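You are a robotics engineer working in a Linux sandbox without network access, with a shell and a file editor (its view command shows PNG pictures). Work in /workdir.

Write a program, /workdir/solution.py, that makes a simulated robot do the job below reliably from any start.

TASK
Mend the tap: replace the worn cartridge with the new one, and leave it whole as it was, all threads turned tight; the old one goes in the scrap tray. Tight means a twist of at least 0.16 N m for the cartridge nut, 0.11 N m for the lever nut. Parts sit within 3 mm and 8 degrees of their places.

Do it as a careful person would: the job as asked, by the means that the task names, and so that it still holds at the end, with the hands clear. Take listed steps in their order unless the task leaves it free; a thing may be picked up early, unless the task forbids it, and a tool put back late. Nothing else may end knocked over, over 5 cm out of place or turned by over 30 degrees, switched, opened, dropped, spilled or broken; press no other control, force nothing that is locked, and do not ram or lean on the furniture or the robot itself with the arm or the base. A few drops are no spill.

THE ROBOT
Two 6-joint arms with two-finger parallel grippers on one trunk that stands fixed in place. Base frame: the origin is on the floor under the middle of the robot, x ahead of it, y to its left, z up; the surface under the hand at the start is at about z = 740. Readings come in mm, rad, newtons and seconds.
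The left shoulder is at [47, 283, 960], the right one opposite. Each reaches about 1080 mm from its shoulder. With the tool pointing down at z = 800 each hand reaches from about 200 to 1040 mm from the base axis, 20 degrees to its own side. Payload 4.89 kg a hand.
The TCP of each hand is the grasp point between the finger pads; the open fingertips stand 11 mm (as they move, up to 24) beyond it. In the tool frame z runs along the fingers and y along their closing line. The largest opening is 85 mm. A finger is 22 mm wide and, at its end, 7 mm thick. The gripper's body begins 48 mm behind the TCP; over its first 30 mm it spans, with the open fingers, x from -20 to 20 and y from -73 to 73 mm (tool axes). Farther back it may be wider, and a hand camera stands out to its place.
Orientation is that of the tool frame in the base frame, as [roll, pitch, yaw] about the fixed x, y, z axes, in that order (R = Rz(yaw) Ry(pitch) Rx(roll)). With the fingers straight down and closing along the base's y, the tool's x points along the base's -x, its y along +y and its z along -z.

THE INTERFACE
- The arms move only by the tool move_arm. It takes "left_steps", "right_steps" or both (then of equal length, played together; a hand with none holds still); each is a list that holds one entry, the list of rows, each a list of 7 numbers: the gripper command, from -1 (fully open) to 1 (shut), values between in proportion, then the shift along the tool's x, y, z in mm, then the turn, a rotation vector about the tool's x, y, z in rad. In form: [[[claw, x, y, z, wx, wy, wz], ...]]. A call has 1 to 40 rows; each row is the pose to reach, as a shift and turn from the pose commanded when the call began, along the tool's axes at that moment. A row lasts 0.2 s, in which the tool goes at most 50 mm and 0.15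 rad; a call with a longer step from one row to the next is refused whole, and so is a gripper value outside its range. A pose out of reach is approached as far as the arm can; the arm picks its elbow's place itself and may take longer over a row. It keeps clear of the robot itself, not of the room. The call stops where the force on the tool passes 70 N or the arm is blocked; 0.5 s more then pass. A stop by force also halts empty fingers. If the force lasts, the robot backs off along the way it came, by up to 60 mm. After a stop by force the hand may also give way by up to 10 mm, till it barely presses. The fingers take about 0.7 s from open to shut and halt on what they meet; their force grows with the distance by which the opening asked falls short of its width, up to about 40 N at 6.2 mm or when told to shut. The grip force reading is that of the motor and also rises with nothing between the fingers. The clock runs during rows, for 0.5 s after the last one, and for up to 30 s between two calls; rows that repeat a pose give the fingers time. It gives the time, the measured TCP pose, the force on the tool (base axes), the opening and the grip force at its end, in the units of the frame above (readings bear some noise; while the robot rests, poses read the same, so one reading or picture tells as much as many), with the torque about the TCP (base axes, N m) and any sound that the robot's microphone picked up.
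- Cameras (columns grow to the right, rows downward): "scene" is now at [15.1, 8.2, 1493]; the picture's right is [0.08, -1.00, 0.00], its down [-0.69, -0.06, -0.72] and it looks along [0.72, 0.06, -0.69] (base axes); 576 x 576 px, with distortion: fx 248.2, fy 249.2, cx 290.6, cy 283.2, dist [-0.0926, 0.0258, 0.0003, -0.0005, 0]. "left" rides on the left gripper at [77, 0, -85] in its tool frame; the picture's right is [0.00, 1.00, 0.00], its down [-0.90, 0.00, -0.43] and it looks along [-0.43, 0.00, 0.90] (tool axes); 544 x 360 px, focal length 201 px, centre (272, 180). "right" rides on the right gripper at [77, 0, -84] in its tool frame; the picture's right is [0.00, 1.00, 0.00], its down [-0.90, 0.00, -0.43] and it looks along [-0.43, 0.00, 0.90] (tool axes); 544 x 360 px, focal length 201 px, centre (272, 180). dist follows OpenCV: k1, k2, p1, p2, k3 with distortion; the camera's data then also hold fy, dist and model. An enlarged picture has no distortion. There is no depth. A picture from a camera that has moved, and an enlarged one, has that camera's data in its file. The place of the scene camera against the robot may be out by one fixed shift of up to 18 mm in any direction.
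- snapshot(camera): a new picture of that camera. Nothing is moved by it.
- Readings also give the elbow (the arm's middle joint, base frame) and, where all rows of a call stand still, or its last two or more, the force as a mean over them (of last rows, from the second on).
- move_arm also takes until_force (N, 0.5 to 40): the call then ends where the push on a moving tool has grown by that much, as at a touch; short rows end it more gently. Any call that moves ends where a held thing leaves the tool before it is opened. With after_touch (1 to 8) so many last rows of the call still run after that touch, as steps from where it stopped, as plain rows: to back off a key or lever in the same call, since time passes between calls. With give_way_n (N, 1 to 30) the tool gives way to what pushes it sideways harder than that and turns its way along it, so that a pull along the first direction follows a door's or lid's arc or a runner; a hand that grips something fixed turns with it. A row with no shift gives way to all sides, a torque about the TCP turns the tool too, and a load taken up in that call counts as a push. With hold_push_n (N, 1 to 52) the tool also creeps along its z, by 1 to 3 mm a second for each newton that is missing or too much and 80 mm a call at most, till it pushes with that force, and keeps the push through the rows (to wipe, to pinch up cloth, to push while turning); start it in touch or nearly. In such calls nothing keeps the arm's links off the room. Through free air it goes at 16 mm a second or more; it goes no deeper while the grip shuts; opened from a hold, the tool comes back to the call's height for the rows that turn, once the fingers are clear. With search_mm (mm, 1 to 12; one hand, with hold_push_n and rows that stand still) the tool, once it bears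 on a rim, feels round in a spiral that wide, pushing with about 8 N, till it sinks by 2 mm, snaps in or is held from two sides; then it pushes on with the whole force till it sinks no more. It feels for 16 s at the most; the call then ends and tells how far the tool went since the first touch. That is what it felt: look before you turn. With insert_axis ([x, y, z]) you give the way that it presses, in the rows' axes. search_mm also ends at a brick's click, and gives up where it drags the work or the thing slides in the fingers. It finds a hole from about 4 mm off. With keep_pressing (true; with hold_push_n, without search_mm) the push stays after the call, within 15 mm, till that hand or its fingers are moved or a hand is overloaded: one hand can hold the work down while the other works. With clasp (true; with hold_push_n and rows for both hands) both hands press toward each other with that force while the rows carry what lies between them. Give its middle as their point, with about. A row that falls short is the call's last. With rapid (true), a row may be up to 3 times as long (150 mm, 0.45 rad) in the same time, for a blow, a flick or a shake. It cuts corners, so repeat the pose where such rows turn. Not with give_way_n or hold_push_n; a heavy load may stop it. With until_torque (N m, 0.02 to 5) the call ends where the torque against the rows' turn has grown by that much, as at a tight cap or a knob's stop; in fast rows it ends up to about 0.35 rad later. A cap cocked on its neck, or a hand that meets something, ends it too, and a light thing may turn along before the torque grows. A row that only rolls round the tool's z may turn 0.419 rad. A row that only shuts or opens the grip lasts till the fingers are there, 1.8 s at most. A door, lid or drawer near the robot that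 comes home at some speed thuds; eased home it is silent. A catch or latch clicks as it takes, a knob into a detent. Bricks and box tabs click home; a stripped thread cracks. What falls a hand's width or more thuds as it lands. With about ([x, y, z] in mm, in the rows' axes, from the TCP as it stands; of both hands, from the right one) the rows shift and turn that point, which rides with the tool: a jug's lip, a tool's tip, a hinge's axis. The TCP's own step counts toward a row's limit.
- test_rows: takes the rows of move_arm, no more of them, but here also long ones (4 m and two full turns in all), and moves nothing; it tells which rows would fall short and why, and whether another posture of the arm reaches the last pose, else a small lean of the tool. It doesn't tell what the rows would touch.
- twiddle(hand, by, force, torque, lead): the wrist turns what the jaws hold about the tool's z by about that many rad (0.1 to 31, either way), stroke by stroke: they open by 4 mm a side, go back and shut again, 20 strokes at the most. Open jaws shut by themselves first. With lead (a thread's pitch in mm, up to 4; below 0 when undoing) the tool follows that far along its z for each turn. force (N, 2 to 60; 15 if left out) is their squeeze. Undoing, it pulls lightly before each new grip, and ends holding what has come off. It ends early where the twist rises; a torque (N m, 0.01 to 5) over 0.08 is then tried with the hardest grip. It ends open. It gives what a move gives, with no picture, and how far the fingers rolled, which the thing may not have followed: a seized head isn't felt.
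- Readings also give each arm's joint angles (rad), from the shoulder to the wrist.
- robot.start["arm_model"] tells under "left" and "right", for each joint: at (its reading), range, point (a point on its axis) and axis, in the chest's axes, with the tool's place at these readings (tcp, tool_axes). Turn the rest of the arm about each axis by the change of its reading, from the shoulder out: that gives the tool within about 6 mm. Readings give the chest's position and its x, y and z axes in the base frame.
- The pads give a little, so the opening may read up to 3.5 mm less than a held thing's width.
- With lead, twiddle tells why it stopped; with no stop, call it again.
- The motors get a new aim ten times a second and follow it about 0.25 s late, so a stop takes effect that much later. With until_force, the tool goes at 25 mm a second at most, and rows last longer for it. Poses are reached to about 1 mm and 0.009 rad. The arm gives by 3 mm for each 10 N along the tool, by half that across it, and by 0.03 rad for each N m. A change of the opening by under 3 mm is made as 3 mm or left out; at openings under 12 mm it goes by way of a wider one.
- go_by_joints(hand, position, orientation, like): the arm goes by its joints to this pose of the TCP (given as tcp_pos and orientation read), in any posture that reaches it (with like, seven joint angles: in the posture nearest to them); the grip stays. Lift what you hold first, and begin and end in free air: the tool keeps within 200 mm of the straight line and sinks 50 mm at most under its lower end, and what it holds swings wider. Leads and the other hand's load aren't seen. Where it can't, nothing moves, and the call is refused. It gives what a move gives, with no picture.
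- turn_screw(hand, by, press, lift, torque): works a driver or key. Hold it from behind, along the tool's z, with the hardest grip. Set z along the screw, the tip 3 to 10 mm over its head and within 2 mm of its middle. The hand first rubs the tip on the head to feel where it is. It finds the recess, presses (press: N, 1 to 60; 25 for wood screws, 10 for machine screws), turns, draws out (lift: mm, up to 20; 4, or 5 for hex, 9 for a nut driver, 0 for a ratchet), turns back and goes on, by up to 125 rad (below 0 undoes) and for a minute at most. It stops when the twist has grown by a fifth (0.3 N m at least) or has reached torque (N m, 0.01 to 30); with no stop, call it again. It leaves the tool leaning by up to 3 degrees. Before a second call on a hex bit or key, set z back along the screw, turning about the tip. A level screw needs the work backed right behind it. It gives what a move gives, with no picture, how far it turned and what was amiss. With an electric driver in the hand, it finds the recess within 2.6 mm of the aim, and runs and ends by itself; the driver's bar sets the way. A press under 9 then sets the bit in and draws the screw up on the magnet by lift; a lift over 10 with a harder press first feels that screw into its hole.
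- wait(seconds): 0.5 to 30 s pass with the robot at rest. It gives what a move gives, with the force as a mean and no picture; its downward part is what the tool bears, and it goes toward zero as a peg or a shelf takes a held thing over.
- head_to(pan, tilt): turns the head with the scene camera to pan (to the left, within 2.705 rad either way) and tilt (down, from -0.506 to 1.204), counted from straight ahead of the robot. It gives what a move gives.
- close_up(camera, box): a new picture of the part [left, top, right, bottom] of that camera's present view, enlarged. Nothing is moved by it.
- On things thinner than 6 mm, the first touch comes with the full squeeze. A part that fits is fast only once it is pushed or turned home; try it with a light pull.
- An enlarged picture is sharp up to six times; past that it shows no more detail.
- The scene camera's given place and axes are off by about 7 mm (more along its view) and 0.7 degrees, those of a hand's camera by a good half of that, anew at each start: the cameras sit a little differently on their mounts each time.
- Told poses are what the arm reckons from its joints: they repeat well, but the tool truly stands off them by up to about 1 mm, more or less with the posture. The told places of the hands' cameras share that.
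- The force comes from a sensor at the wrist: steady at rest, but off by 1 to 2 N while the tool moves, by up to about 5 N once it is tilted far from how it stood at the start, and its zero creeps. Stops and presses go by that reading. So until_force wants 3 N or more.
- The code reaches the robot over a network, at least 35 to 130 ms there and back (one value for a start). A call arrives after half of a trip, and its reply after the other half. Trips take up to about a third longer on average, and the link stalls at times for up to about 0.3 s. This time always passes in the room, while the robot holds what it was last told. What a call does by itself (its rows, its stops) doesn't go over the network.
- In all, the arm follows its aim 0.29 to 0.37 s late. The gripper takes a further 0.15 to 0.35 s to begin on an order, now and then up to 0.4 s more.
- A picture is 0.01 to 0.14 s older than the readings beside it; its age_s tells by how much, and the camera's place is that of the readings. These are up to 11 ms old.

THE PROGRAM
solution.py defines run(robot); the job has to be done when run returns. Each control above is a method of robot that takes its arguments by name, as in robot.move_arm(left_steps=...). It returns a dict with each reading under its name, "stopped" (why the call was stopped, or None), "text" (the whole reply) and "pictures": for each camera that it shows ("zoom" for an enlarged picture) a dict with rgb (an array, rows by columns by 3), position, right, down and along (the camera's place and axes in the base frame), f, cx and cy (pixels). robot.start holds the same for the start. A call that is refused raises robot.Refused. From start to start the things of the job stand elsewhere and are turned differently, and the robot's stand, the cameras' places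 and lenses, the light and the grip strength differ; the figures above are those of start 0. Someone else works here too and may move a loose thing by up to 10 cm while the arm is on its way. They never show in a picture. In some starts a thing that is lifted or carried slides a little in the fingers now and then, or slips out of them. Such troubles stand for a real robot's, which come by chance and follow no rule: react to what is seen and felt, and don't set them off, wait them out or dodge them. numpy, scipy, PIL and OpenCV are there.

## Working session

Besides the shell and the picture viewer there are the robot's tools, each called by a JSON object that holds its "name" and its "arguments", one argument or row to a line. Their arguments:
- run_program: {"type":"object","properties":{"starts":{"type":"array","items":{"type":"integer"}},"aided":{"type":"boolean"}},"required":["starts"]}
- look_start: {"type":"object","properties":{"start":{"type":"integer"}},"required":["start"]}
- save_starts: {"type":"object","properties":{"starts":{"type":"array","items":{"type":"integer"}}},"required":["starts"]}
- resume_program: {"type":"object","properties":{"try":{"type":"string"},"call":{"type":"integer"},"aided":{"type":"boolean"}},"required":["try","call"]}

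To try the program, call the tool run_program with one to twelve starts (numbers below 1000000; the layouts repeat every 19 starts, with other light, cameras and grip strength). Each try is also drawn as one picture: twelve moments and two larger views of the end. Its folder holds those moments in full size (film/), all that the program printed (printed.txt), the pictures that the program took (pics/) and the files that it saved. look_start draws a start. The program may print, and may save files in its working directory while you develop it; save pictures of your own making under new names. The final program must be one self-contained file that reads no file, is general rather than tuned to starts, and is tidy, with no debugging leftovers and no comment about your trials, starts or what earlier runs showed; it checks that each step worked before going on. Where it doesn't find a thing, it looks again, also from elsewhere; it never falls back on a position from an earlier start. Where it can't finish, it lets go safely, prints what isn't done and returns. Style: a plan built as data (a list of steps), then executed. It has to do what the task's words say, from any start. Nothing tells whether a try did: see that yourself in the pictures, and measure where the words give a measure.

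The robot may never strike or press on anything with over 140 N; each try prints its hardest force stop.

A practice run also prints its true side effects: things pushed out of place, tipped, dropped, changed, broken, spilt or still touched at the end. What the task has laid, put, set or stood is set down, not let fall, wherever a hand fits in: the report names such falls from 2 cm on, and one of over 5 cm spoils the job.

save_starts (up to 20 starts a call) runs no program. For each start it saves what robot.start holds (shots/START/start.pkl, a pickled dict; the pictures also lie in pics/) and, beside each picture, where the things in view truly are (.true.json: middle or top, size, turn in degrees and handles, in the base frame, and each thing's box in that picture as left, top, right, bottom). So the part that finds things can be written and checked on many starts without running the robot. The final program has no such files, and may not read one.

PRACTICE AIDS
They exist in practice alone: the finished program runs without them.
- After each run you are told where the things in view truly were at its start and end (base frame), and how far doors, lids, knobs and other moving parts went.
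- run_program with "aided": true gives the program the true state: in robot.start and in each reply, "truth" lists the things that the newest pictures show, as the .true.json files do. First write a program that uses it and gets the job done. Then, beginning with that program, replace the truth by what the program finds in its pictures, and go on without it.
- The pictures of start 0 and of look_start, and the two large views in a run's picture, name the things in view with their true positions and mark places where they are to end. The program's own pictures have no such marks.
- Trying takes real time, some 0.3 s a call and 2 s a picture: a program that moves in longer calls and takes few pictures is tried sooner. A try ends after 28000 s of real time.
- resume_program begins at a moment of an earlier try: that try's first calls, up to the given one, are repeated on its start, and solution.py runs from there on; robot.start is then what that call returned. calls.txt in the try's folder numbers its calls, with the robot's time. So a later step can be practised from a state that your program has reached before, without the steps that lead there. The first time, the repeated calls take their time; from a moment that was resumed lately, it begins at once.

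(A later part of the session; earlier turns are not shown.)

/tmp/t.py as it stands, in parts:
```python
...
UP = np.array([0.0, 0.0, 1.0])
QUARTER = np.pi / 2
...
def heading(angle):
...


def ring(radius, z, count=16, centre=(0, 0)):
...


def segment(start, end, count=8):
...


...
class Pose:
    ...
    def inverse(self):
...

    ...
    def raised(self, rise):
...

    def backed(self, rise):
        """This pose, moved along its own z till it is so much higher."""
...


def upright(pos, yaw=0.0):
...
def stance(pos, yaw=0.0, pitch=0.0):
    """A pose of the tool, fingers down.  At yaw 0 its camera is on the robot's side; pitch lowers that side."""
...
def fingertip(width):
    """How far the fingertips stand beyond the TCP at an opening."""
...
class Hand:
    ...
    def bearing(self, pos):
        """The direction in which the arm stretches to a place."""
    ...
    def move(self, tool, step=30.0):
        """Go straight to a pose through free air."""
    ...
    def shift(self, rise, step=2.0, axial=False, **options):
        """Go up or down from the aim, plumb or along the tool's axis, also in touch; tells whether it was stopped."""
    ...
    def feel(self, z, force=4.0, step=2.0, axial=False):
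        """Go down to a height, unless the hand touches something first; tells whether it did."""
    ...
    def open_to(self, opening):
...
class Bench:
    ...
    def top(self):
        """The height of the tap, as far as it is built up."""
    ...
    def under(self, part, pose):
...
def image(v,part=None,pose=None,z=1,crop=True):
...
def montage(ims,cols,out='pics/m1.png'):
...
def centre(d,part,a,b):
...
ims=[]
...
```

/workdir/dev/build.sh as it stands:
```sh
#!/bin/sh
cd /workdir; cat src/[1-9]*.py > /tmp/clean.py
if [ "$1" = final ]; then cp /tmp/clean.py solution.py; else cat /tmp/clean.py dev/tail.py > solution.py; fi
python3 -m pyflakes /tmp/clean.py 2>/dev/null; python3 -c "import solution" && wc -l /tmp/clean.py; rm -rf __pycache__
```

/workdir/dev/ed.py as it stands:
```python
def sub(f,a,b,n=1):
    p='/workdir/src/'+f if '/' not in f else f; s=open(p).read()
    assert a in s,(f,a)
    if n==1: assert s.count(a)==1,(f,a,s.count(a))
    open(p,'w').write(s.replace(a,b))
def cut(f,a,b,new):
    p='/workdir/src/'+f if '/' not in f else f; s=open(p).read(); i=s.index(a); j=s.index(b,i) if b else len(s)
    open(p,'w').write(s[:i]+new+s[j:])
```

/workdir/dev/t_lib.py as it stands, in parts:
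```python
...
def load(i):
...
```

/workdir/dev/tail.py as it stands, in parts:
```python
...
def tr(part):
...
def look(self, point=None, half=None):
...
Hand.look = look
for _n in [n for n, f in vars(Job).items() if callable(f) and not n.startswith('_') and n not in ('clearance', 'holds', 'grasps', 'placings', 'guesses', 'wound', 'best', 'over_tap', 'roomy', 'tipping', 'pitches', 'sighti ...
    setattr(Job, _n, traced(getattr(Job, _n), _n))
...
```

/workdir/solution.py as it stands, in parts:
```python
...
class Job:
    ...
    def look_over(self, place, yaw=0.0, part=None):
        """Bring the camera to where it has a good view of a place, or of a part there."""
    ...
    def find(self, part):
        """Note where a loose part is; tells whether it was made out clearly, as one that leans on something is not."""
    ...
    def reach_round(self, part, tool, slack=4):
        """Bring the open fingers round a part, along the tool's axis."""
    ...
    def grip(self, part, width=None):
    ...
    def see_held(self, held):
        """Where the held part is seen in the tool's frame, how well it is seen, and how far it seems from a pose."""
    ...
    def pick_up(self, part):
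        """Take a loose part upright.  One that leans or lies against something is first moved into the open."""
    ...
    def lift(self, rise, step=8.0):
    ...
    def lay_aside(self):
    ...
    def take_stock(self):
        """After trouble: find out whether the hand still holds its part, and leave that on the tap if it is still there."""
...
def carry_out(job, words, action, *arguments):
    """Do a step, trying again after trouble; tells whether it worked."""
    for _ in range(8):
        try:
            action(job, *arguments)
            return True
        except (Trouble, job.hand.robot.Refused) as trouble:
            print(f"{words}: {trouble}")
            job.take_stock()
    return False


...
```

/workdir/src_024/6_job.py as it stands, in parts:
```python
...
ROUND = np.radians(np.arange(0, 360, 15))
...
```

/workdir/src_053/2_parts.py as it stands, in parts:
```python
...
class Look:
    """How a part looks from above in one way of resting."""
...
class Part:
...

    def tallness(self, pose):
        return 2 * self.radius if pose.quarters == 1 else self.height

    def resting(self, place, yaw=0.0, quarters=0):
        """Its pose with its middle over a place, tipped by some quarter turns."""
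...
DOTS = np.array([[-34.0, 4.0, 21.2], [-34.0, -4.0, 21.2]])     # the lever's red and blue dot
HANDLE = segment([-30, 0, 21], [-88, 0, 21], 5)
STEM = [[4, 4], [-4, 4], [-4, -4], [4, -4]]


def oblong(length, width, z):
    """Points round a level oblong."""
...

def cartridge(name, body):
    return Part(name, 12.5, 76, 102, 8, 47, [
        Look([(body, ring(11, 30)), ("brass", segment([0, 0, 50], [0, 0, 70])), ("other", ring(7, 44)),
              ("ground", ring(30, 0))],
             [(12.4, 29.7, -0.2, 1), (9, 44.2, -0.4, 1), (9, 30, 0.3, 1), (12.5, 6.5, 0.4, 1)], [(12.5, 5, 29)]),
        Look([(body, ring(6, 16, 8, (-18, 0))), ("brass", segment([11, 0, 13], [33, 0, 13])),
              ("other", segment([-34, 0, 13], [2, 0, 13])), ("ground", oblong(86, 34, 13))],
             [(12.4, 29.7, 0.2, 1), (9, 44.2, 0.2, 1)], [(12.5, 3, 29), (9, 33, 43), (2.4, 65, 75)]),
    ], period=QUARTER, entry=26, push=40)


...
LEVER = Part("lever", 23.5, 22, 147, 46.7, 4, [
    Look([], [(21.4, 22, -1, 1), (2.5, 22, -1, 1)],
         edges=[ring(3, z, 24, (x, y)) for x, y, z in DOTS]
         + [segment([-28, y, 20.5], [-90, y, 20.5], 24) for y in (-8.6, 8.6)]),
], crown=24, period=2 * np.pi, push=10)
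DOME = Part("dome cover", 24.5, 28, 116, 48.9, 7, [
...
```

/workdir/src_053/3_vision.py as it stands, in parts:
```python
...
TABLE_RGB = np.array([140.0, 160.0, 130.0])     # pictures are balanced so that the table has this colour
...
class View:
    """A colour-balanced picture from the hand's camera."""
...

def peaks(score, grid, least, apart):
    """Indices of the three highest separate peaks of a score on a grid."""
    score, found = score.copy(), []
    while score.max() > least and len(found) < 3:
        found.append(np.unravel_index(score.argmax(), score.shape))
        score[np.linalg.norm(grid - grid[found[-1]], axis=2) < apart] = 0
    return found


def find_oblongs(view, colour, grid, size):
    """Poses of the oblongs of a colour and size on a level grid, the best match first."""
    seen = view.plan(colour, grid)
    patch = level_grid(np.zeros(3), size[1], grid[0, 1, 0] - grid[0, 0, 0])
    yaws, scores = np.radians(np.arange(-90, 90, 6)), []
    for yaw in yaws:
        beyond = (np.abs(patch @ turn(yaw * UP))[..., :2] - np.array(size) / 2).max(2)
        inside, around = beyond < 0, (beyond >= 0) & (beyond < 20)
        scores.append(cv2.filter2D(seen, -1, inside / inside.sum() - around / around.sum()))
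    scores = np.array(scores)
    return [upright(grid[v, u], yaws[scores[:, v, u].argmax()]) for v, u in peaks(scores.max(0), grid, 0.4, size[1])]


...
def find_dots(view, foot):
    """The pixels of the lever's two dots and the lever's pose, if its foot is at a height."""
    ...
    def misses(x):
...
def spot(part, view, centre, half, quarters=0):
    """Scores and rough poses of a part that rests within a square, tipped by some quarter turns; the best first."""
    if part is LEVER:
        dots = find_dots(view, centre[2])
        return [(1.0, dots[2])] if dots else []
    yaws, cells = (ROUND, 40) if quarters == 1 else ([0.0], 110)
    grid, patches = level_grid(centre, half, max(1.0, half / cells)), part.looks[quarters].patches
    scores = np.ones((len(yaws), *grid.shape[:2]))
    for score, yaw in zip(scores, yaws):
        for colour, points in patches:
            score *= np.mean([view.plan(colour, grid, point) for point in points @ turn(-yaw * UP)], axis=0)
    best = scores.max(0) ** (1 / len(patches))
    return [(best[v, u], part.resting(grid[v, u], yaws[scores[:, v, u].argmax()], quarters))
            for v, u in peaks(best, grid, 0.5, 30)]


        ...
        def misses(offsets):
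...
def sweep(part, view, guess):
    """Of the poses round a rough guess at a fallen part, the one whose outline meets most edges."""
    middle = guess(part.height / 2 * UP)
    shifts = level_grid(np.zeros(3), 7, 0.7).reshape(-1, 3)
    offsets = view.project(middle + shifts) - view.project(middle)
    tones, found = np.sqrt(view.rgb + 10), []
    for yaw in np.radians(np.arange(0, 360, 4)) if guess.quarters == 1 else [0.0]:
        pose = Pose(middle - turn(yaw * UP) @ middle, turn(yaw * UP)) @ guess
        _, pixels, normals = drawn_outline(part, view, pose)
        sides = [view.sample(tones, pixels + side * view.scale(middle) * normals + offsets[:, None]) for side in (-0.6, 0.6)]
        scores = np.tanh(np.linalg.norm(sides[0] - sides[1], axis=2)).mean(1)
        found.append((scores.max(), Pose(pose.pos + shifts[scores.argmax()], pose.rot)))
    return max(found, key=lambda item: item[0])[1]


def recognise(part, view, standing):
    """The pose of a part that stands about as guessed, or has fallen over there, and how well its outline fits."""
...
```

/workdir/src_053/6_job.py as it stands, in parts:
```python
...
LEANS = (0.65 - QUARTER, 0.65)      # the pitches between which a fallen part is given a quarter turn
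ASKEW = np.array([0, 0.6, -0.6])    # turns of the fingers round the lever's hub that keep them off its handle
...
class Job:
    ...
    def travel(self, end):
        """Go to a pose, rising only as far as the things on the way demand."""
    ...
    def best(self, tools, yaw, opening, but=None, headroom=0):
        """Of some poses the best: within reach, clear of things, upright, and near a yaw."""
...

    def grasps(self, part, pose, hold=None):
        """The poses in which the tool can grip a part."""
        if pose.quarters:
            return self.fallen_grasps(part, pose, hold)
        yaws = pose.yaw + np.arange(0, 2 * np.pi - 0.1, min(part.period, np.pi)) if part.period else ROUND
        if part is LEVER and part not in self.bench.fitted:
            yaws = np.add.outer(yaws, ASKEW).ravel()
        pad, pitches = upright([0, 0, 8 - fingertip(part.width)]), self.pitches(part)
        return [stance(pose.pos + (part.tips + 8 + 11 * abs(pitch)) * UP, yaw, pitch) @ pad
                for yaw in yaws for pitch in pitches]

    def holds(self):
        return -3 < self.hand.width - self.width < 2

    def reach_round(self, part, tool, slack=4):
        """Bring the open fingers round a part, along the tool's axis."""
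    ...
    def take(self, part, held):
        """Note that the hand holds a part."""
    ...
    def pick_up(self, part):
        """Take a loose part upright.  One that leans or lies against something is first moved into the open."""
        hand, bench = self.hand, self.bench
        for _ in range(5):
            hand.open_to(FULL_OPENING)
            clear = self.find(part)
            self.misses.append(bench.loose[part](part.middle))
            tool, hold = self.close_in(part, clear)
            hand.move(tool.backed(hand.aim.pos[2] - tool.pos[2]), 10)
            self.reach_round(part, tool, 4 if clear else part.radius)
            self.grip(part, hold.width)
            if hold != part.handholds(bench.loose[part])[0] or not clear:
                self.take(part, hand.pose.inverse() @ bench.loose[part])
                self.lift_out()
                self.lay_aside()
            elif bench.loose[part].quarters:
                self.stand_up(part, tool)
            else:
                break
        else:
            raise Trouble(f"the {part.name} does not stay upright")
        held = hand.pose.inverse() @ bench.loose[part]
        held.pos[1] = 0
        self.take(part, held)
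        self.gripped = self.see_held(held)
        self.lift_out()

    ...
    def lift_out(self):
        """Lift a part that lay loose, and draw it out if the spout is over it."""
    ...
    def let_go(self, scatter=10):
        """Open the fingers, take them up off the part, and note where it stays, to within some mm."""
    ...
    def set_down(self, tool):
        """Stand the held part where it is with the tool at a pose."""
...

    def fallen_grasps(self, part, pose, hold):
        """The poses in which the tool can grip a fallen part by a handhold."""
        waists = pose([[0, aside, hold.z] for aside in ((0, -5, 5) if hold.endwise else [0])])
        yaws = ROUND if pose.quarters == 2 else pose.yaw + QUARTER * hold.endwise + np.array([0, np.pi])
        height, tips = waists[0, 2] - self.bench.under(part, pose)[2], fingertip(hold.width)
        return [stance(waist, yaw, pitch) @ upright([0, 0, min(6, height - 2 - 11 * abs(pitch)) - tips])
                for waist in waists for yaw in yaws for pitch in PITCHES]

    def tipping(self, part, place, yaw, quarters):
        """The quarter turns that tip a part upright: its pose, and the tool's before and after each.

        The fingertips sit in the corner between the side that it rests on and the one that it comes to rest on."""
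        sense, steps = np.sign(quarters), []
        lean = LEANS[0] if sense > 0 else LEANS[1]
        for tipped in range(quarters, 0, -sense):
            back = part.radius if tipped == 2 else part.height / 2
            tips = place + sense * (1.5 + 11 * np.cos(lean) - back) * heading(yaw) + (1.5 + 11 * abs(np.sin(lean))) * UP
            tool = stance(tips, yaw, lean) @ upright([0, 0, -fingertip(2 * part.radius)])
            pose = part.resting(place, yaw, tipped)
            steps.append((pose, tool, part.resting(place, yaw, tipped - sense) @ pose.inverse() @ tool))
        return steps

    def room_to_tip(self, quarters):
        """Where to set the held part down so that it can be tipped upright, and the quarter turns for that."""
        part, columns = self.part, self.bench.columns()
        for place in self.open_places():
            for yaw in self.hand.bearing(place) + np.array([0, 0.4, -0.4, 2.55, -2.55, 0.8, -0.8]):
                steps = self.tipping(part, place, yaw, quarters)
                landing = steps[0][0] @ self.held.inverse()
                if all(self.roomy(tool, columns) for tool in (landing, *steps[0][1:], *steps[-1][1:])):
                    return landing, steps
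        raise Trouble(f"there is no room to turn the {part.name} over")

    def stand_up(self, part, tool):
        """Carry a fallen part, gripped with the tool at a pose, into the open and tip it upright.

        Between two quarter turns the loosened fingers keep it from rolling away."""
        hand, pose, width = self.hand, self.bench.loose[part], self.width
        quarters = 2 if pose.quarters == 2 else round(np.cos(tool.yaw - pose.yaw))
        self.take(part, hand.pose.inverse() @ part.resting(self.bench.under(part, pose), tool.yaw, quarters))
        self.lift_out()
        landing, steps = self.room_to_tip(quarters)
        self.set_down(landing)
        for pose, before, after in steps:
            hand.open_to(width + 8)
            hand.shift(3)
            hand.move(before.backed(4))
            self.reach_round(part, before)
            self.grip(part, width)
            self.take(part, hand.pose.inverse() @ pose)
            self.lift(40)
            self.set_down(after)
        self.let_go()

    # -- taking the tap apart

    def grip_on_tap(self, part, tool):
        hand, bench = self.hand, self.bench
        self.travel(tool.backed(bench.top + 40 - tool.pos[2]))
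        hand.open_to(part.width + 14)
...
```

View /workdir/pics/m1.png

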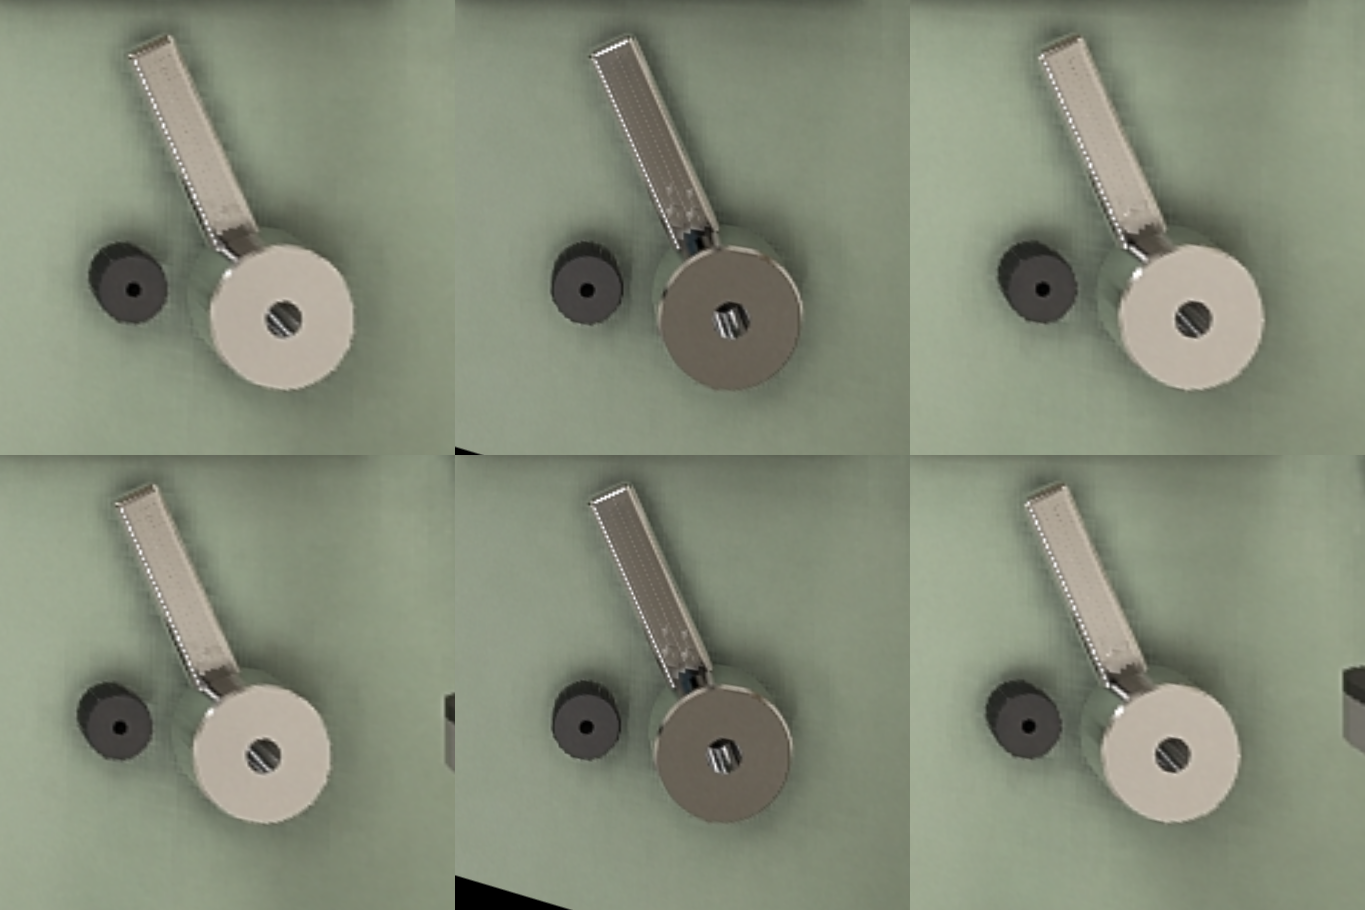

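```bash
cd /workdir/dev; python3 - <<'EOF'
from ed import *
# parts
sub('2_parts.py', """HANDLE = segment([-30, 0, 21], [-88, 0, 21], 5)
""", """HANDLE = segment([-30, 0, 21], [-88, 0, 21], 5)
HANDLE_WIDTH, HANDLE_TIPS = 17.5, [-52, 0, 11.7]      # where the fingertips go to turn the lever over
""")
sub('2_parts.py', """def cartridge(name, body):""", """def flanks(start, end, aside, z):
    \"\"\"Two level lines, on either side of the x axis.\"\"\"
    return [segment([start, y, z], [end, y, z], 24) for y in (-aside, aside)]


def cartridge(name, body):""")
sub('2_parts.py', """         edges=[ring(3, z, 24, (x, y)) for x, y, z in DOTS]
         + [segment([-28, y, 20.5], [-90, y, 20.5], 24) for y in (-8.6, 8.6)]),
""", """         edges=[ring(3, z, 24, (x, y)) for x, y, z in DOTS] + flanks(-28, -90, 8.6, 20.5)),
    Look([("steel", oblong(12, 24, 42)), ("ground", oblong(50, 30, 23))],
         [(22.5, 0, 0.1, 1), (22, 22, 0.1, 1)], [(23.5, 2, 20)]),
    Look([("steel", ring(14, 22)), ("steel", segment([38, 0, 8], [66, 0, 8])), ("ground", ring(38, 10)[2:-1]),
          ("ground", np.concatenate(flanks(45, 66, 24, 4))[::6])],
         [(22.3, 0, -1, 1), (6, 0, -1, 1)], edges=flanks(-32, -90, 8.4, 16)),
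""")
sub('2_parts.py', """    def tallness(self, pose):""", """    def has_heading(self, quarters):
        \"\"\"Whether its rough shape points one way when it is tipped by some quarter turns.\"\"\"
        return quarters == 1 or self is LEVER

    def tallness(self, pose):""")
# vision
sub('3_vision.py', """    if part is LEVER:
        dots = find_dots(view, centre[2])
        return [(1.0, dots[2])] if dots else []
    yaws, cells = (ROUND, 40) if quarters == 1 else ([0.0], 110)
""", """    if part is LEVER:       # it is upright if its dots show
        dots = find_dots(view, centre[2])
        if not quarters:
            return [(1.0, dots[2])] if dots else []
        if dots:
            return []
    yaws, cells = (ROUND, 40) if part.has_heading(quarters) else ([0.0], 110)
""")
sub('3_vision.py', "np.radians(np.arange(0, 360, 4)) if guess.quarters == 1 else [0.0]", "np.radians(np.arange(0, 360, 4)) if part.has_heading(guess.quarters) else [0.0]")
# job
cut('6_job.py', "    def grasps(self, part, pose, hold=None):", "    def holds(self):", '''    def grasps(self, part, pose, hold=None):
        """The poses in which the tool can grip a part."""
        if part is LEVER and part not in self.bench.fitted:
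            yaws = pose.yaw + np.r_[ASKEW, ASKEW + np.pi]
        elif pose.quarters == 1:
            yaws = pose.yaw + QUARTER * hold.endwise + np.array([0, np.pi])
        else:
            yaws = pose.yaw + np.arange(0, 2 * np.pi - 0.1, min(part.period, np.pi)) if part.period else ROUND
        if pose.quarters:
            return self.fallen_grasps(part, pose, hold, yaws)
        pad, pitches = upright([0, 0, 8 - fingertip(part.width)]), self.pitches(part)
        return [stance(pose.pos + (part.tips + 8 + 11 * abs(pitch)) * UP, yaw, pitch) @ pad
                for yaw in yaws for pitch in pitches]

''')
sub('6_job.py', "    def fallen_grasps(self, part, pose, hold):", "    def fallen_grasps(self, part, pose, hold, yaws):")
sub('6_job.py', """        yaws = ROUND if pose.quarters == 2 else pose.yaw + QUARTER * hold.endwise + np.array([0, np.pi])
""", "")
cut('6_job.py', "    def tipping(self, part, place, yaw, quarters):", "    def room_to_tip", '''    def tipping(self, part, place, yaw, quarters):
        """The quarter turns that tip a part upright: its pose, and the tool's before and after each.

        The fingertips sit in the corner between the side that it rests on and the one that it comes to rest on.
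        The lever is held by its handle instead, which goes over the top."""
        sense, steps = np.sign(quarters), []
        lean = LEANS[0] if sense > 0 else LEANS[1]
        for tipped in range(quarters, 0, -sense):
            pose = part.resting(place, yaw, tipped)
            if part is LEVER:
                tips, width = pose(HANDLE_TIPS), HANDLE_WIDTH
            else:
                back, width = part.radius if tipped == 2 else part.height / 2, 2 * part.radius
                tips = place + sense * (1.5 + 11 * np.cos(lean) - back) * heading(yaw) + (1.5 + 11 * abs(np.sin(lean))) * UP
            tool = stance(tips, yaw, lean) @ upright([0, 0, -fingertip(width)])
            steps.append((pose, tool, part.resting(place, yaw, tipped - sense) @ pose.inverse() @ tool))
        return steps

''')
sub('6_job.py', """        self.take(part, hand.pose.inverse() @ part.resting(self.bench.under(part, pose), tool.yaw, quarters))
        self.lift_out()
        landing, steps = self.room_to_tip(quarters)
        self.set_down(landing)
""", """        if part is not LEVER:       # a round part may be taken to point as the tool does
            pose = part.resting(self.bench.under(part, pose), tool.yaw, quarters)
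        self.take(part, hand.pose.inverse() @ pose)
        self.lift_out()
        landing, steps = self.room_to_tip(quarters)
        self.set_down(landing)
        if part is LEVER:
            self.let_go()
            self.travel(steps[0][1].backed(30))
            width = HANDLE_WIDTH
""")
sub('6_job.py', """    # -- taking the tap apart
""", '''    def lay_flat(self, part):
        """Nudge a part that stands on its rim with the shut fingers, so that it comes to lie on a face."""
        hand, pose = self.hand, self.bench.loose[part]
        tips = pose(part.height / 2 * UP) + 0.6 * part.radius * UP
        tools = [stance(tips + fingertip(0) * UP, pose.yaw + yaw) for yaw in QUARTER * np.arange(4)]
        start = self.best([Pose(tool.pos + side * 32 * heading(pose.yaw), tool.rot) for tool in tools for side in (1, -1)],
                          hand.bearing(tips), 0, part)
        hand.open_to(0)
        self.travel(start.raised(30))
        hand.feel(start.pos[2], 6, 4)
        way = np.r_[(tips - start.pos)[:2], 0]
        hand.move(Pose(hand.aim.pos + 1.1 * way, start.rot), 4)
        hand.shift(30, 10)

    # -- taking the tap apart
''')
sub('6_job.py', """            self.misses.append(bench.loose[part](part.middle))
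""", """            self.misses.append(bench.loose[part](part.middle))
            if part is LEVER and bench.loose[part].quarters == 1:
                self.lay_flat(part)
                continue
""")
EOF
cd ..; dev/build.sh final;  dev/x.sh <<'EOF'
from PIL import Image
import time
def P(n,run='053_start156'):
    p=json.load(open(f'/workdir/runs/{run}/pics/{n}.json')); p['rgb']=np.array(Image.open(f'/workdir/runs/{run}/pics/{n}.png').convert('RGB')); p['position']=np.array(p['position']); p['gain']=G
    v=View(p,G,np.zeros(3),upright([0,0,0]),np.zeros(6)); v.p=p; v.name=n; return v
G=np.ones(3); v=P('486_left'); G=TABLE_RGB/np.median(v.rgb[40:200,120:420],axis=(0,1)); ims=[]
for n in ('483_zoom','582_zoom','585_zoom'):
    v=P(n); t=time.time()
    for q in (1,2): print(n,q,[(round(s,2),p(11*UP).round(),round(np.degrees(p.yaw))) for s,p in spot(LEVER,v,np.array([850,300,740.]),130,q)])
    pose,share=recognise(LEVER,v,upright([875,390,740])); print(pose.quarters,pose(11*UP),np.degrees(pose.yaw),share,time.time()-t)
    ims.append(image(v,LEVER,pose,2,False))
montage(ims,2)
EOF
```

```text
1621 /tmp/clean.py
483_zoom 1 [(np.float64(0.86), array([740., 183., 764.]), 90), (np.float64(0.85), array([863., 375., 764.]), 150), (np.float64(0.82), array([788., 186., 764.]), 90)]
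483_zoom 2 [(np.float64(0.94), array([759., 180., 751.]), 0), (np.float64(0.91), array([876., 388., 751.]), -120), (np.float64(0.89), array([837., 186., 751.]), -165)]
2 [871.62 389.13 751.  ] -112.79544871547392 0.31666666666666665 1.1975421905517578
582_zoom 1 [(np.float64(0.82), array([808., 190., 764.]), 90), (np.float64(0.79), array([840., 313., 764.]), 165), (np.float64(0.78), array([948., 277., 764.]), 150)]
582_zoom 2 [(np.float64(0.89), array([967., 290., 751.]), -30), (np.float64(0.84), array([866., 180., 751.]), 180), (np.float64(0.84), array([876., 388., 751.]), -120)]
2 [873.95 389.55 751.  ] -112.25684959129487 0.28888888888888886 1.1286358833312988
585_zoom 1 [(np.float64(0.87), array([740., 186., 764.]), 90), (np.float64(0.85), array([804., 190., 764.]), 90), (np.float64(0.84), array([863., 381., 764.]), 120)]
585_zoom 2 [(np.float64(0.94), array([759., 180., 751.]), 0), (np.float64(0.92), array([876., 388., 751.]), -120), (np.float64(0.9), array([798., 183., 751.]), 0)]
2 [871.52 388.77 751.  ] -114.03328339468054 0.35 1.1421329975128174
```

View /workdir/pics/m1.png

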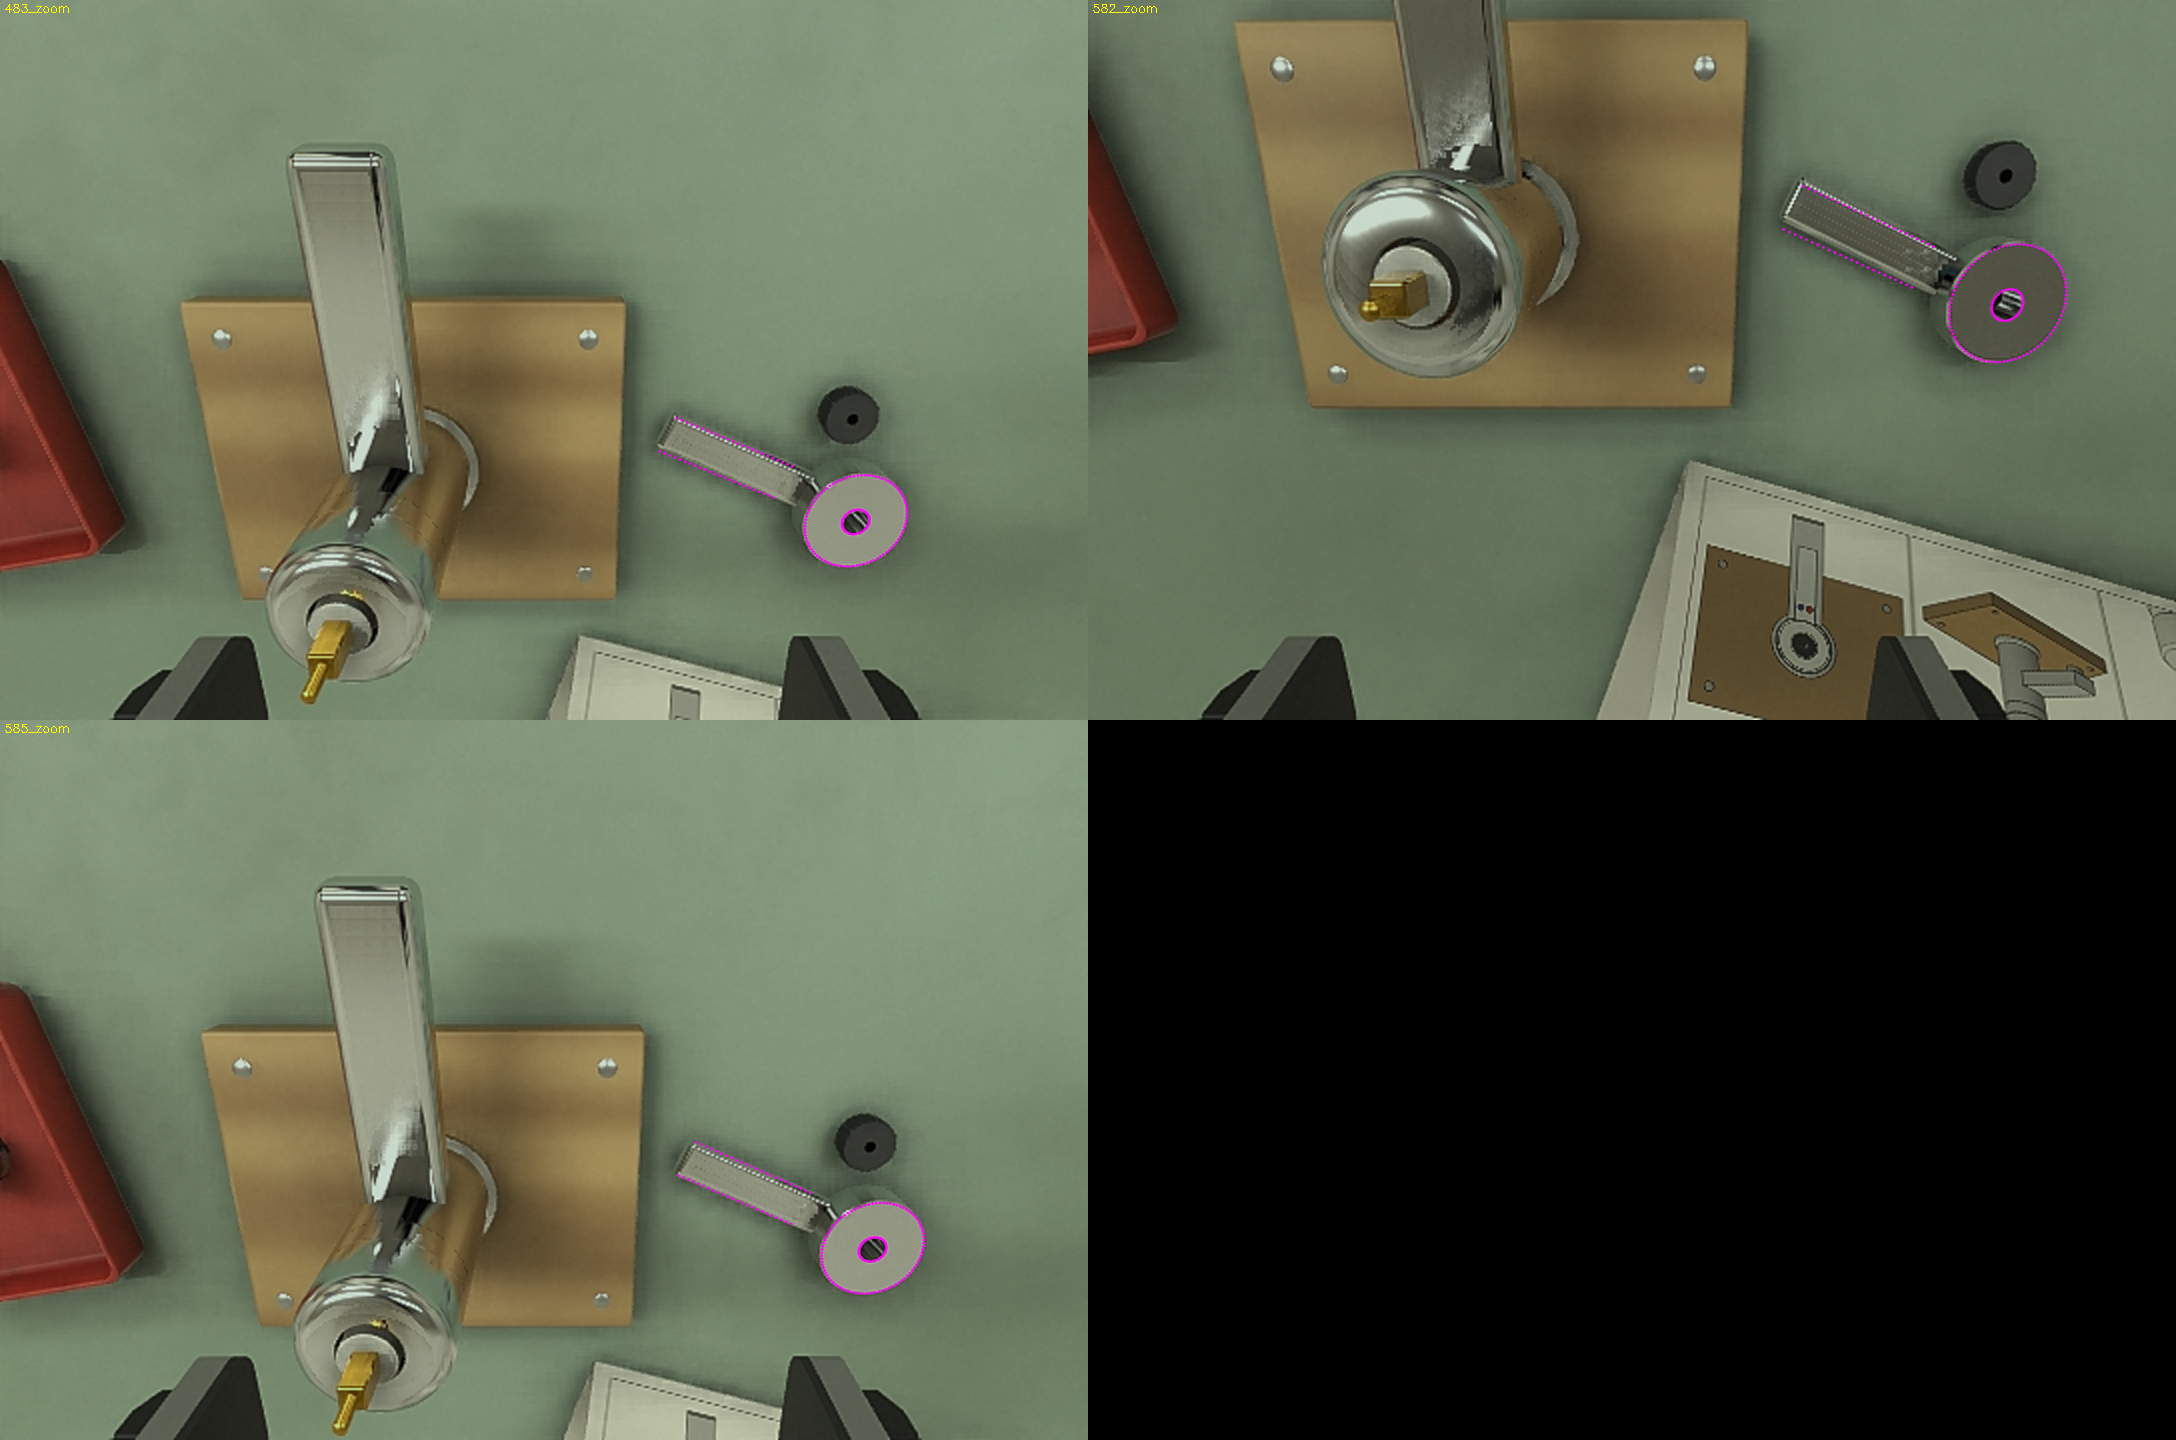

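```bash
cd /workdir/dev; python3 - <<'EOF'
from ed import *
sub('3_vision.py', '''def peaks(score, grid, least, apart):
    """Indices of the three highest separate peaks of a score on a grid."""
    score, found = score.copy(), []
    while score.max() > least and len(found) < 3:''', '''def peaks(score, grid, least, apart, count):
    """Indices of the highest separate peaks of a score on a grid."""
    score, found = score.copy(), []
    while score.max() > least and len(found) < count:''')
sub('3_vision.py', "peaks(scores.max(0), grid, 0.4, size[1])]", "peaks(scores.max(0), grid, 0.4, size[1], 3)]")
sub('3_vision.py', "peaks(best, grid, 0.5, 30)]", "peaks(best, grid, 0.5, 30, 8)]")
sub('tail.py', "'likeliest', 'at_hand')", "'likeliest', 'at_hand', 'misses_at')")
EOF
cat > exp_lever.py <<'EOF'

def overturn(job, upto):
    part, hand, bench = LEVER, job.hand, job.bench
    job.pick_up(part)
    landing, steps = job.room_to_tip(2)
    job.set_down(part.resting(steps[0][0](11 * UP) * [1, 1, 0] + bench.level * UP, steps[0][0].yaw, 0) @ job.held.inverse())
    job.let_go()
    job.travel(steps[1][2].backed(30))
    for pose, before, after in steps[::-1][:upto]:
        hand.open_to(HANDLE_WIDTH + 8); hand.shift(3); hand.move(after.backed(4)); job.reach_round(part, after); job.grip(part, HANDLE_WIDTH)
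        job.take(part, before.inverse() @ pose); job.lift(40); job.see_held(job.held); job.set_down(before)
    job.let_go()
    if upto == 1:
        hand.shift(30, 10); hand.open_to(85); robot = hand.robot; robot.wait(seconds=3)
    hand.open_to(85); job.look_over(bench.under(part, bench.loose[part])); hand.look(bench.loose[part](11 * UP), 150)
    print('overturned', upto, tr(part))
def right(job):
    job.pick_up(LEVER); job.lay_aside(); job.find(LEVER); print('righted', tr(LEVER))
PLAN = PLAN[:6] + [("overturn", overturn, 2), ("right", right), ("overturn", overturn, 1), ("right", right)]
def carry_out(job, words, action, *arguments):
    for _ in range(1 if words == "overturn" else 3):
        try:
            action(job, *arguments); return True
        except (Trouble, job.hand.robot.Refused) as trouble:
            print(f"{words}: {trouble}"); job.take_stock()
    return words == "overturn"
EOF
cd ..; dev/build.sh; cat dev/exp_lever.py >> solution.py
```

```text
1621 /tmp/clean.pyTraceback (most recent call last):
  File "<stdin>", line 11, in <module>
  File "/workdir/dev/ed.py", line 2, in sub
    p='/workdir/src/'+f if '/' not in f else f; s=open(p).read()
                                                  ~~~~^^^
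FileNotFoundError: [Errno 2] No such file or directory: '/workdir/src/tail.py'
```

{"name": "run_program", "arguments": {
  "starts": [156,151,154],
  "aided": true
}}

```text
start 156: the program ran to its end; ended at 361 s after 244 calls; force stops 0; side effects: none; picture: runs/055_start156/film.png
truly, at the start (base frame, mm): new cartridge middle [668.0, 55.0, 778.0], turned 171.0 degrees; mixer lever middle [814.0, 200.0, 898.0], turned -90.0 degrees; dome cover middle [850.0, 200.0, 870.0], turned -90.0 degrees; lever nut middle [850.0, 200.0, 916.0], turned -90.0 degrees; scrap top [834.0, -3.0, 744.0], turned -170.0 degrees
truly, at the end (base frame, mm): new cartridge middle [668.0, 55.0, 778.0], turned 171.0 degrees; mixer lever middle [684.0, 359.0, 751.0], turned -89.0 degrees; dome cover middle [850.0, 200.0, 870.0], turned -90.0 degrees; lever nut middle [831.0, 389.0, 747.0], turned 44.0 degrees; worn cartridge middle [850.0, 200.0, 880.0], turned -90.0 degrees; scrap top [834.0, -3.0, 744.0], turned -170.0 degrees
overturn: there is no room to turn the lever over
righted TRUE@275 c[684.0, 359.0, 751.0] z[740.0, 762.0] y-90.0 tilt0
overturn: there is no room to turn the lever over
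righted TRUE@354 c[684.0, 359.0, 751.0] z[740.0, 762.0] y-89.0 tilt0
The tap is mended.
t 361.0 calls 244

start 151: the program ran to its end; ended at 377 s after 270 calls; force stops 0; side effects: none; picture: runs/055_start151/film.png
truly, at the start (base frame, mm): new cartridge middle [626.0, -90.0, 778.0], turned 85.0 degrees; mixer lever middle [664.0, 100.0, 898.0], turned -90.0 degrees; dome cover middle [700.0, 100.0, 870.0], turned -90.0 degrees; lever nut middle [700.0, 100.0, 916.0], turned -90.0 degrees; scrap top [710.0, -180.0, 744.0], turned -90.0 degrees; scrap tray middle [710.0, -180.0, 754.0], turned -90.0 degrees
truly, at the end (base frame, mm): new cartridge middle [626.0, -90.0, 778.0], turned 85.0 degrees; mixer lever middle [550.0, 249.0, 751.0], turned -55.0 degrees; dome cover middle [700.0, 100.0, 870.0], turned -90.0 degrees; lever nut middle [701.0, 289.0, 747.0], turned 36.0 degrees; worn cartridge middle [700.0, 100.0, 880.0], turned -90.0 degrees; scrap top [710.0, -180.0, 744.0], turned -90.0 degrees
lift off the lever: the hand was stopped on its way
overturn: there is no room to turn the lever over
righted TRUE@297 c[550.0, 249.0, 751.0] z[740.0, 762.0] y-56.0 tilt0
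overturn: there is no room to turn the lever over
righted TRUE@372 c[550.0, 249.0, 751.0] z[740.0, 762.0] y-55.0 tilt0
The tap is mended.
t 377.3 calls 270

start 154: the program ran to its end; ended at 355 s after 250 calls; force stops 0; side effects: none; picture: runs/055_start154/film.png
truly, at the start (base frame, mm): new cartridge middle [516.0, 96.0, 778.0], turned 103.0 degrees; mixer lever middle [614.0, 50.0, 898.0], turned -90.0 degrees; dome cover middle [650.0, 50.0, 870.0], turned -90.0 degrees; lever nut middle [650.0, 50.0, 916.0], turned -90.0 degrees; scrap top [569.0, -122.0, 744.0], turned 136.0 degrees; scrap tray middle [569.0, -122.0, 754.0], turned 136.0 degrees
truly, at the end (base frame, mm): new cartridge middle [516.0, 96.0, 778.0], turned 103.0 degrees; mixer lever middle [495.0, 219.0, 751.0], turned -90.0 degrees; dome cover middle [650.0, 50.0, 870.0], turned -90.0 degrees; lever nut middle [651.0, 239.0, 747.0], turned 45.0 degrees; worn cartridge middle [650.0, 50.0, 880.0], turned -90.0 degrees; scrap top [569.0, -122.0, 744.0], turned 136.0 degrees
overturn: there is no room to turn the lever over
righted TRUE@271 c[494.0, 220.0, 751.0] z[740.0, 762.0] y-90.0 tilt0
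overturn: there is no room to turn the lever over
righted TRUE@348 c[495.0, 219.0, 751.0] z[740.0, 762.0] y-90.0 tilt0
The tap is mended.
t 354.6 calls 250
```

```bash
cd /workdir; awk '/> remove  lever$/,0' runs/055_start151/log.txt | cut -c1-260 | sed -n '12,42p'
```

```text
[ 107  165.0]      . 8 [-0.43  0.    0.   25.74  0.    0.    0.  ] {'until_force': 6} -> [701.1, 100.3, 911.6] F [0.0, 0.2, 0.1] T 0.01 w 61.2 q 0.283  
[ 107  165.0]     > grip  lever
[ 108  167.4]      . 2 [1. 0. 0. 0. 0. 0. 0.]  -> [701.1, 100.3, 911.7] F [0.1, 0.2, 0.2] T 0.0 w 46.8 q 0.284  
[ 108  167.4]     > take  lever P([ 0.55  0.11 25.5 ] y0.2 t0.1)
[ 108  167.4]    > lift  20 2
[ 109  170.2]     . 11 [  1.     0.02  -0.04 -20.     0.     0.     0.  ]  -> [700.8, 100.3, 931.7] F [-0.1, 0.2, -1.2] T -0.02 w 46.8 q 0.283  
[ 109  170.2]   > lift  26.00 5
[ 110  172.3]    . 7 [  1.     0.03  -0.05 -26.     0.     0.     0.  ]  -> [700.7, 100.3, 957.4] F [0.1, 0.0, -1.3] T -0.01 w 46.8 q 0.283  
[ 110  172.3]  > lay_aside 
[ 110  172.3]   > set_down  P([580.61 269.94 764.7 ] y0.6 t0.1)
[ 110  172.3]    > travel  P([580.61 269.94 804.7 ] y0.6 t0.1)
[ 111  175.5]     . 8 [  1.   118.5  170.77   2.72  -0.     0.    -0.  ]  -> [580.4, 269.9, 955.4] F [-0.2, -0.3, 0.1] T 0.0 w 29.3 q 0.042 stopped in row 8 (left hand): the held thing left the tool; the commanded pose is now the measured one ['heard: thud']
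[ 112  176.9]     . 4 [  1.     0.15   0.05 -30.     0.     0.     0.  ]  -> [580.5, 269.9, 985.2] F [0.1, 0.1, -0.4] T -0.01 w 0.0 q 0.042  
[ 112  176.9]     ! TROUBLE travel the hand was stopped on its way
[ 112  176.9]    ! TROUBLE set_down the hand was stopped on its way
[ 112  176.9]   ! TROUBLE lay_aside the hand was stopped on its way
[ 112  176.9]  ! TROUBLE remove the hand was stopped on its way
[ 112  176.9] > take_stock 
[ 113  178.0]  . 2 [1. 0. 0. 0. 0. 0. 0.]  -> [580.5, 269.9, 985.2] F [0.0, 0.2, -0.5] T 0.0 w 0.0 q 0.042  
[ 113  178.0]  > let_go  60
[ 114  179.7]   . 2 [-0.52  0.    0.    0.    0.    0.    0.  ]  -> [580.5, 269.9, 985.2] F [0.2, 0.3, -0.3] T 0.0 w 64.8 q 0.042  
[ 115  181.4]   . 5 [ -0.52   0.23   0.12 -33.     0.     0.     0.  ]  -> [580.3, 269.9, 1018.4] F [0.0, -0.1, -0.5] T 0.0 w 64.8 q 0.042  
[ 115  181.4] > remove  lever
[ 115  181.4]  > take_off  lever
[ 115  181.4]   > pick_up  lever
[ 116  182.9]    . 2 [-1.  0.  0.  0.  0.  0.  0.]  -> [580.3, 269.9, 1018.5] F [-0.1, -0.2, -0.2] T -0.01 w 84.8 q 0.042  
[ 116  182.9]    > find  lever
[ 116  182.9]     > look_over  [579.82 270.04 739.2 ]
[ 116  182.9]      > travel  P([579.82 270.04 964.2 ] y-0.0 t0.0)
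[ 117  184.5]       . 3 [-1.    0.3  -0.05 54.    0.   -0.01  0.01]  -> [579.6, 269.7, 964.2] F [0.1, 0.2, 0.3] T 0.01 w 84.8 q 0.033  
[ 118  185.6]       . 2 [-1.   -0.11  0.17  0.    0.    0.    0.  ]  -> [579.7, 269.9, 964.3] F [0.2, 0.1, 0.1] T 0.01 w 84.8 q 0.03  
```

```bash
cd /workdir/dev; python3 - <<'EOF'
from ed import *
sub('/workdir/dev/tail.py', "'likeliest', 'at_hand')", "'likeliest', 'at_hand', 'misses_at')")
sub('/workdir/dev/exp_lever.py', """    landing, steps = job.room_to_tip(2)
    job.set_down(part.resting(steps[0][0](11 * UP) * [1, 1, 0] + bench.level * UP, steps[0][0].yaw, 0) @ job.held.inverse())
""", """    held = job.held; job.held = stance([0, 0, 25]).inverse() @ part.resting(np.zeros(3), 0, 2)
    landing, steps = job.room_to_tip(2); job.held = held
    job.set_down(part.resting(steps[0][0](11 * UP) * [1, 1, 0] + bench.level * UP, steps[0][0].yaw, 0) @ job.held.inverse())
""")
EOF
cd ..; dev/build.sh; cat dev/exp_lever.py >> solution.py
```

```text
1621 /tmp/clean.py
```

{"name": "run_program", "arguments": {
  "starts": [156,151,154],
  "aided": true
}}

```text
start 156: the program ran to its end; ended at 501 s after 301 calls; force stops 0; side effects: none; picture: runs/056_start156/film.png
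truly, at the start (base frame, mm): new cartridge middle [668.0, 55.0, 778.0], turned 171.0 degrees; mixer lever middle [814.0, 200.0, 898.0], turned -90.0 degrees; dome cover middle [850.0, 200.0, 870.0], turned -90.0 degrees; lever nut middle [850.0, 200.0, 916.0], turned -90.0 degrees; scrap top [834.0, -3.0, 744.0], turned -170.0 degrees
truly, at the end (base frame, mm): new cartridge middle [668.0, 55.0, 778.0], turned 171.0 degrees; mixer lever middle [691.0, 380.0, 751.0], turned -124.0 degrees; dome cover middle [850.0, 200.0, 870.0], turned -90.0 degrees; lever nut middle [831.0, 390.0, 747.0], turned 45.0 degrees; worn cartridge middle [850.0, 200.0, 880.0], turned -90.0 degrees; scrap top [834.0, -3.0, 744.0], turned -170.0 degrees
overturned 2 TRUE@282 c[682.0, 327.0, 751.0] z[740.0, 762.0] y130.0 tilt180
righted TRUE@403 c[690.0, 380.0, 751.0] z[740.0, 762.0] y-124.0 tilt0
overturn: the lever slipped out of the fingers
righted TRUE@494 c[691.0, 380.0, 751.0] z[740.0, 762.0] y-124.0 tilt0
The tap is mended.
t 500.7 calls 301

start 151: the program ran to its end; ended at 894 s after 653 calls; force stops 0; side effects: none; picture: runs/056_start151/film.png
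truly, at the start (base frame, mm): new cartridge middle [626.0, -90.0, 778.0], turned 85.0 degrees; mixer lever middle [664.0, 100.0, 898.0], turned -90.0 degrees; dome cover middle [700.0, 100.0, 870.0], turned -90.0 degrees; lever nut middle [700.0, 100.0, 916.0], turned -90.0 degrees; scrap top [710.0, -180.0, 744.0], turned -90.0 degrees; scrap tray middle [710.0, -180.0, 754.0], turned -90.0 degrees
truly, at the end (base frame, mm): new cartridge middle [626.0, -90.0, 778.0], turned 85.0 degrees; mixer lever middle [550.0, 249.0, 751.0], turned -56.0 degrees; dome cover middle [700.0, 100.0, 870.0], turned -90.0 degrees; lever nut middle [701.0, 290.0, 747.0], turned 46.0 degrees; worn cartridge middle [700.0, 100.0, 880.0], turned -90.0 degrees; scrap top [710.0, -180.0, 744.0], turned -90.0 degrees
overturned 2 TRUE@264 c[585.0, 251.0, 751.0] z[740.0, 762.0] y-72.0 tilt180
righted TRUE@370 c[550.0, 249.0, 751.0] z[740.0, 762.0] y-56.0 tilt0
overturned 1 TRUE@432 c[520.0, 335.0, 758.0] z[726.0, 790.0] y106.0 tilt90
right: the lever does not stay upright
righted TRUE@888 c[550.0, 249.0, 751.0] z[740.0, 762.0] y-56.0 tilt0
The tap is mended.
t 893.8 calls 653

start 154: the program ran to its end; ended at 1733 s after 1327 calls; force stops 0; side effects: none; picture: runs/056_start154/film.png
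truly, at the start (base frame, mm): new cartridge middle [516.0, 96.0, 778.0], turned 103.0 degrees; mixer lever middle [614.0, 50.0, 898.0], turned -90.0 degrees; dome cover middle [650.0, 50.0, 870.0], turned -90.0 degrees; lever nut middle [650.0, 50.0, 916.0], turned -90.0 degrees; scrap top [569.0, -122.0, 744.0], turned 136.0 degrees; scrap tray middle [569.0, -122.0, 754.0], turned 136.0 degrees
truly, at the end (base frame, mm): new cartridge middle [516.0, 96.0, 778.0], turned 103.0 degrees; mixer lever middle [500.0, 240.0, 751.0], turned -123.0 degrees; dome cover middle [650.0, 50.0, 870.0], turned -90.0 degrees; lever nut middle [651.0, 240.0, 747.0], turned 46.0 degrees; worn cartridge middle [650.0, 50.0, 880.0], turned -90.0 degrees; scrap top [569.0, -122.0, 744.0], turned 136.0 degrees
overturned 2 TRUE@276 c[534.0, 219.0, 751.0] z[740.0, 762.0] y-77.0 tilt180
righted TRUE@389 c[495.0, 220.0, 751.0] z[740.0, 762.0] y-90.0 tilt0
overturned 1 TRUE@455 c[477.0, 306.0, 758.0] z[726.0, 790.0] y103.0 tilt90
right: the lever does not stay upright
righted TRUE@1726 c[500.0, 240.0, 751.0] z[740.0, 762.0] y-123.0 tilt0
The tap is mended.
t 1732.3 calls 1327
```

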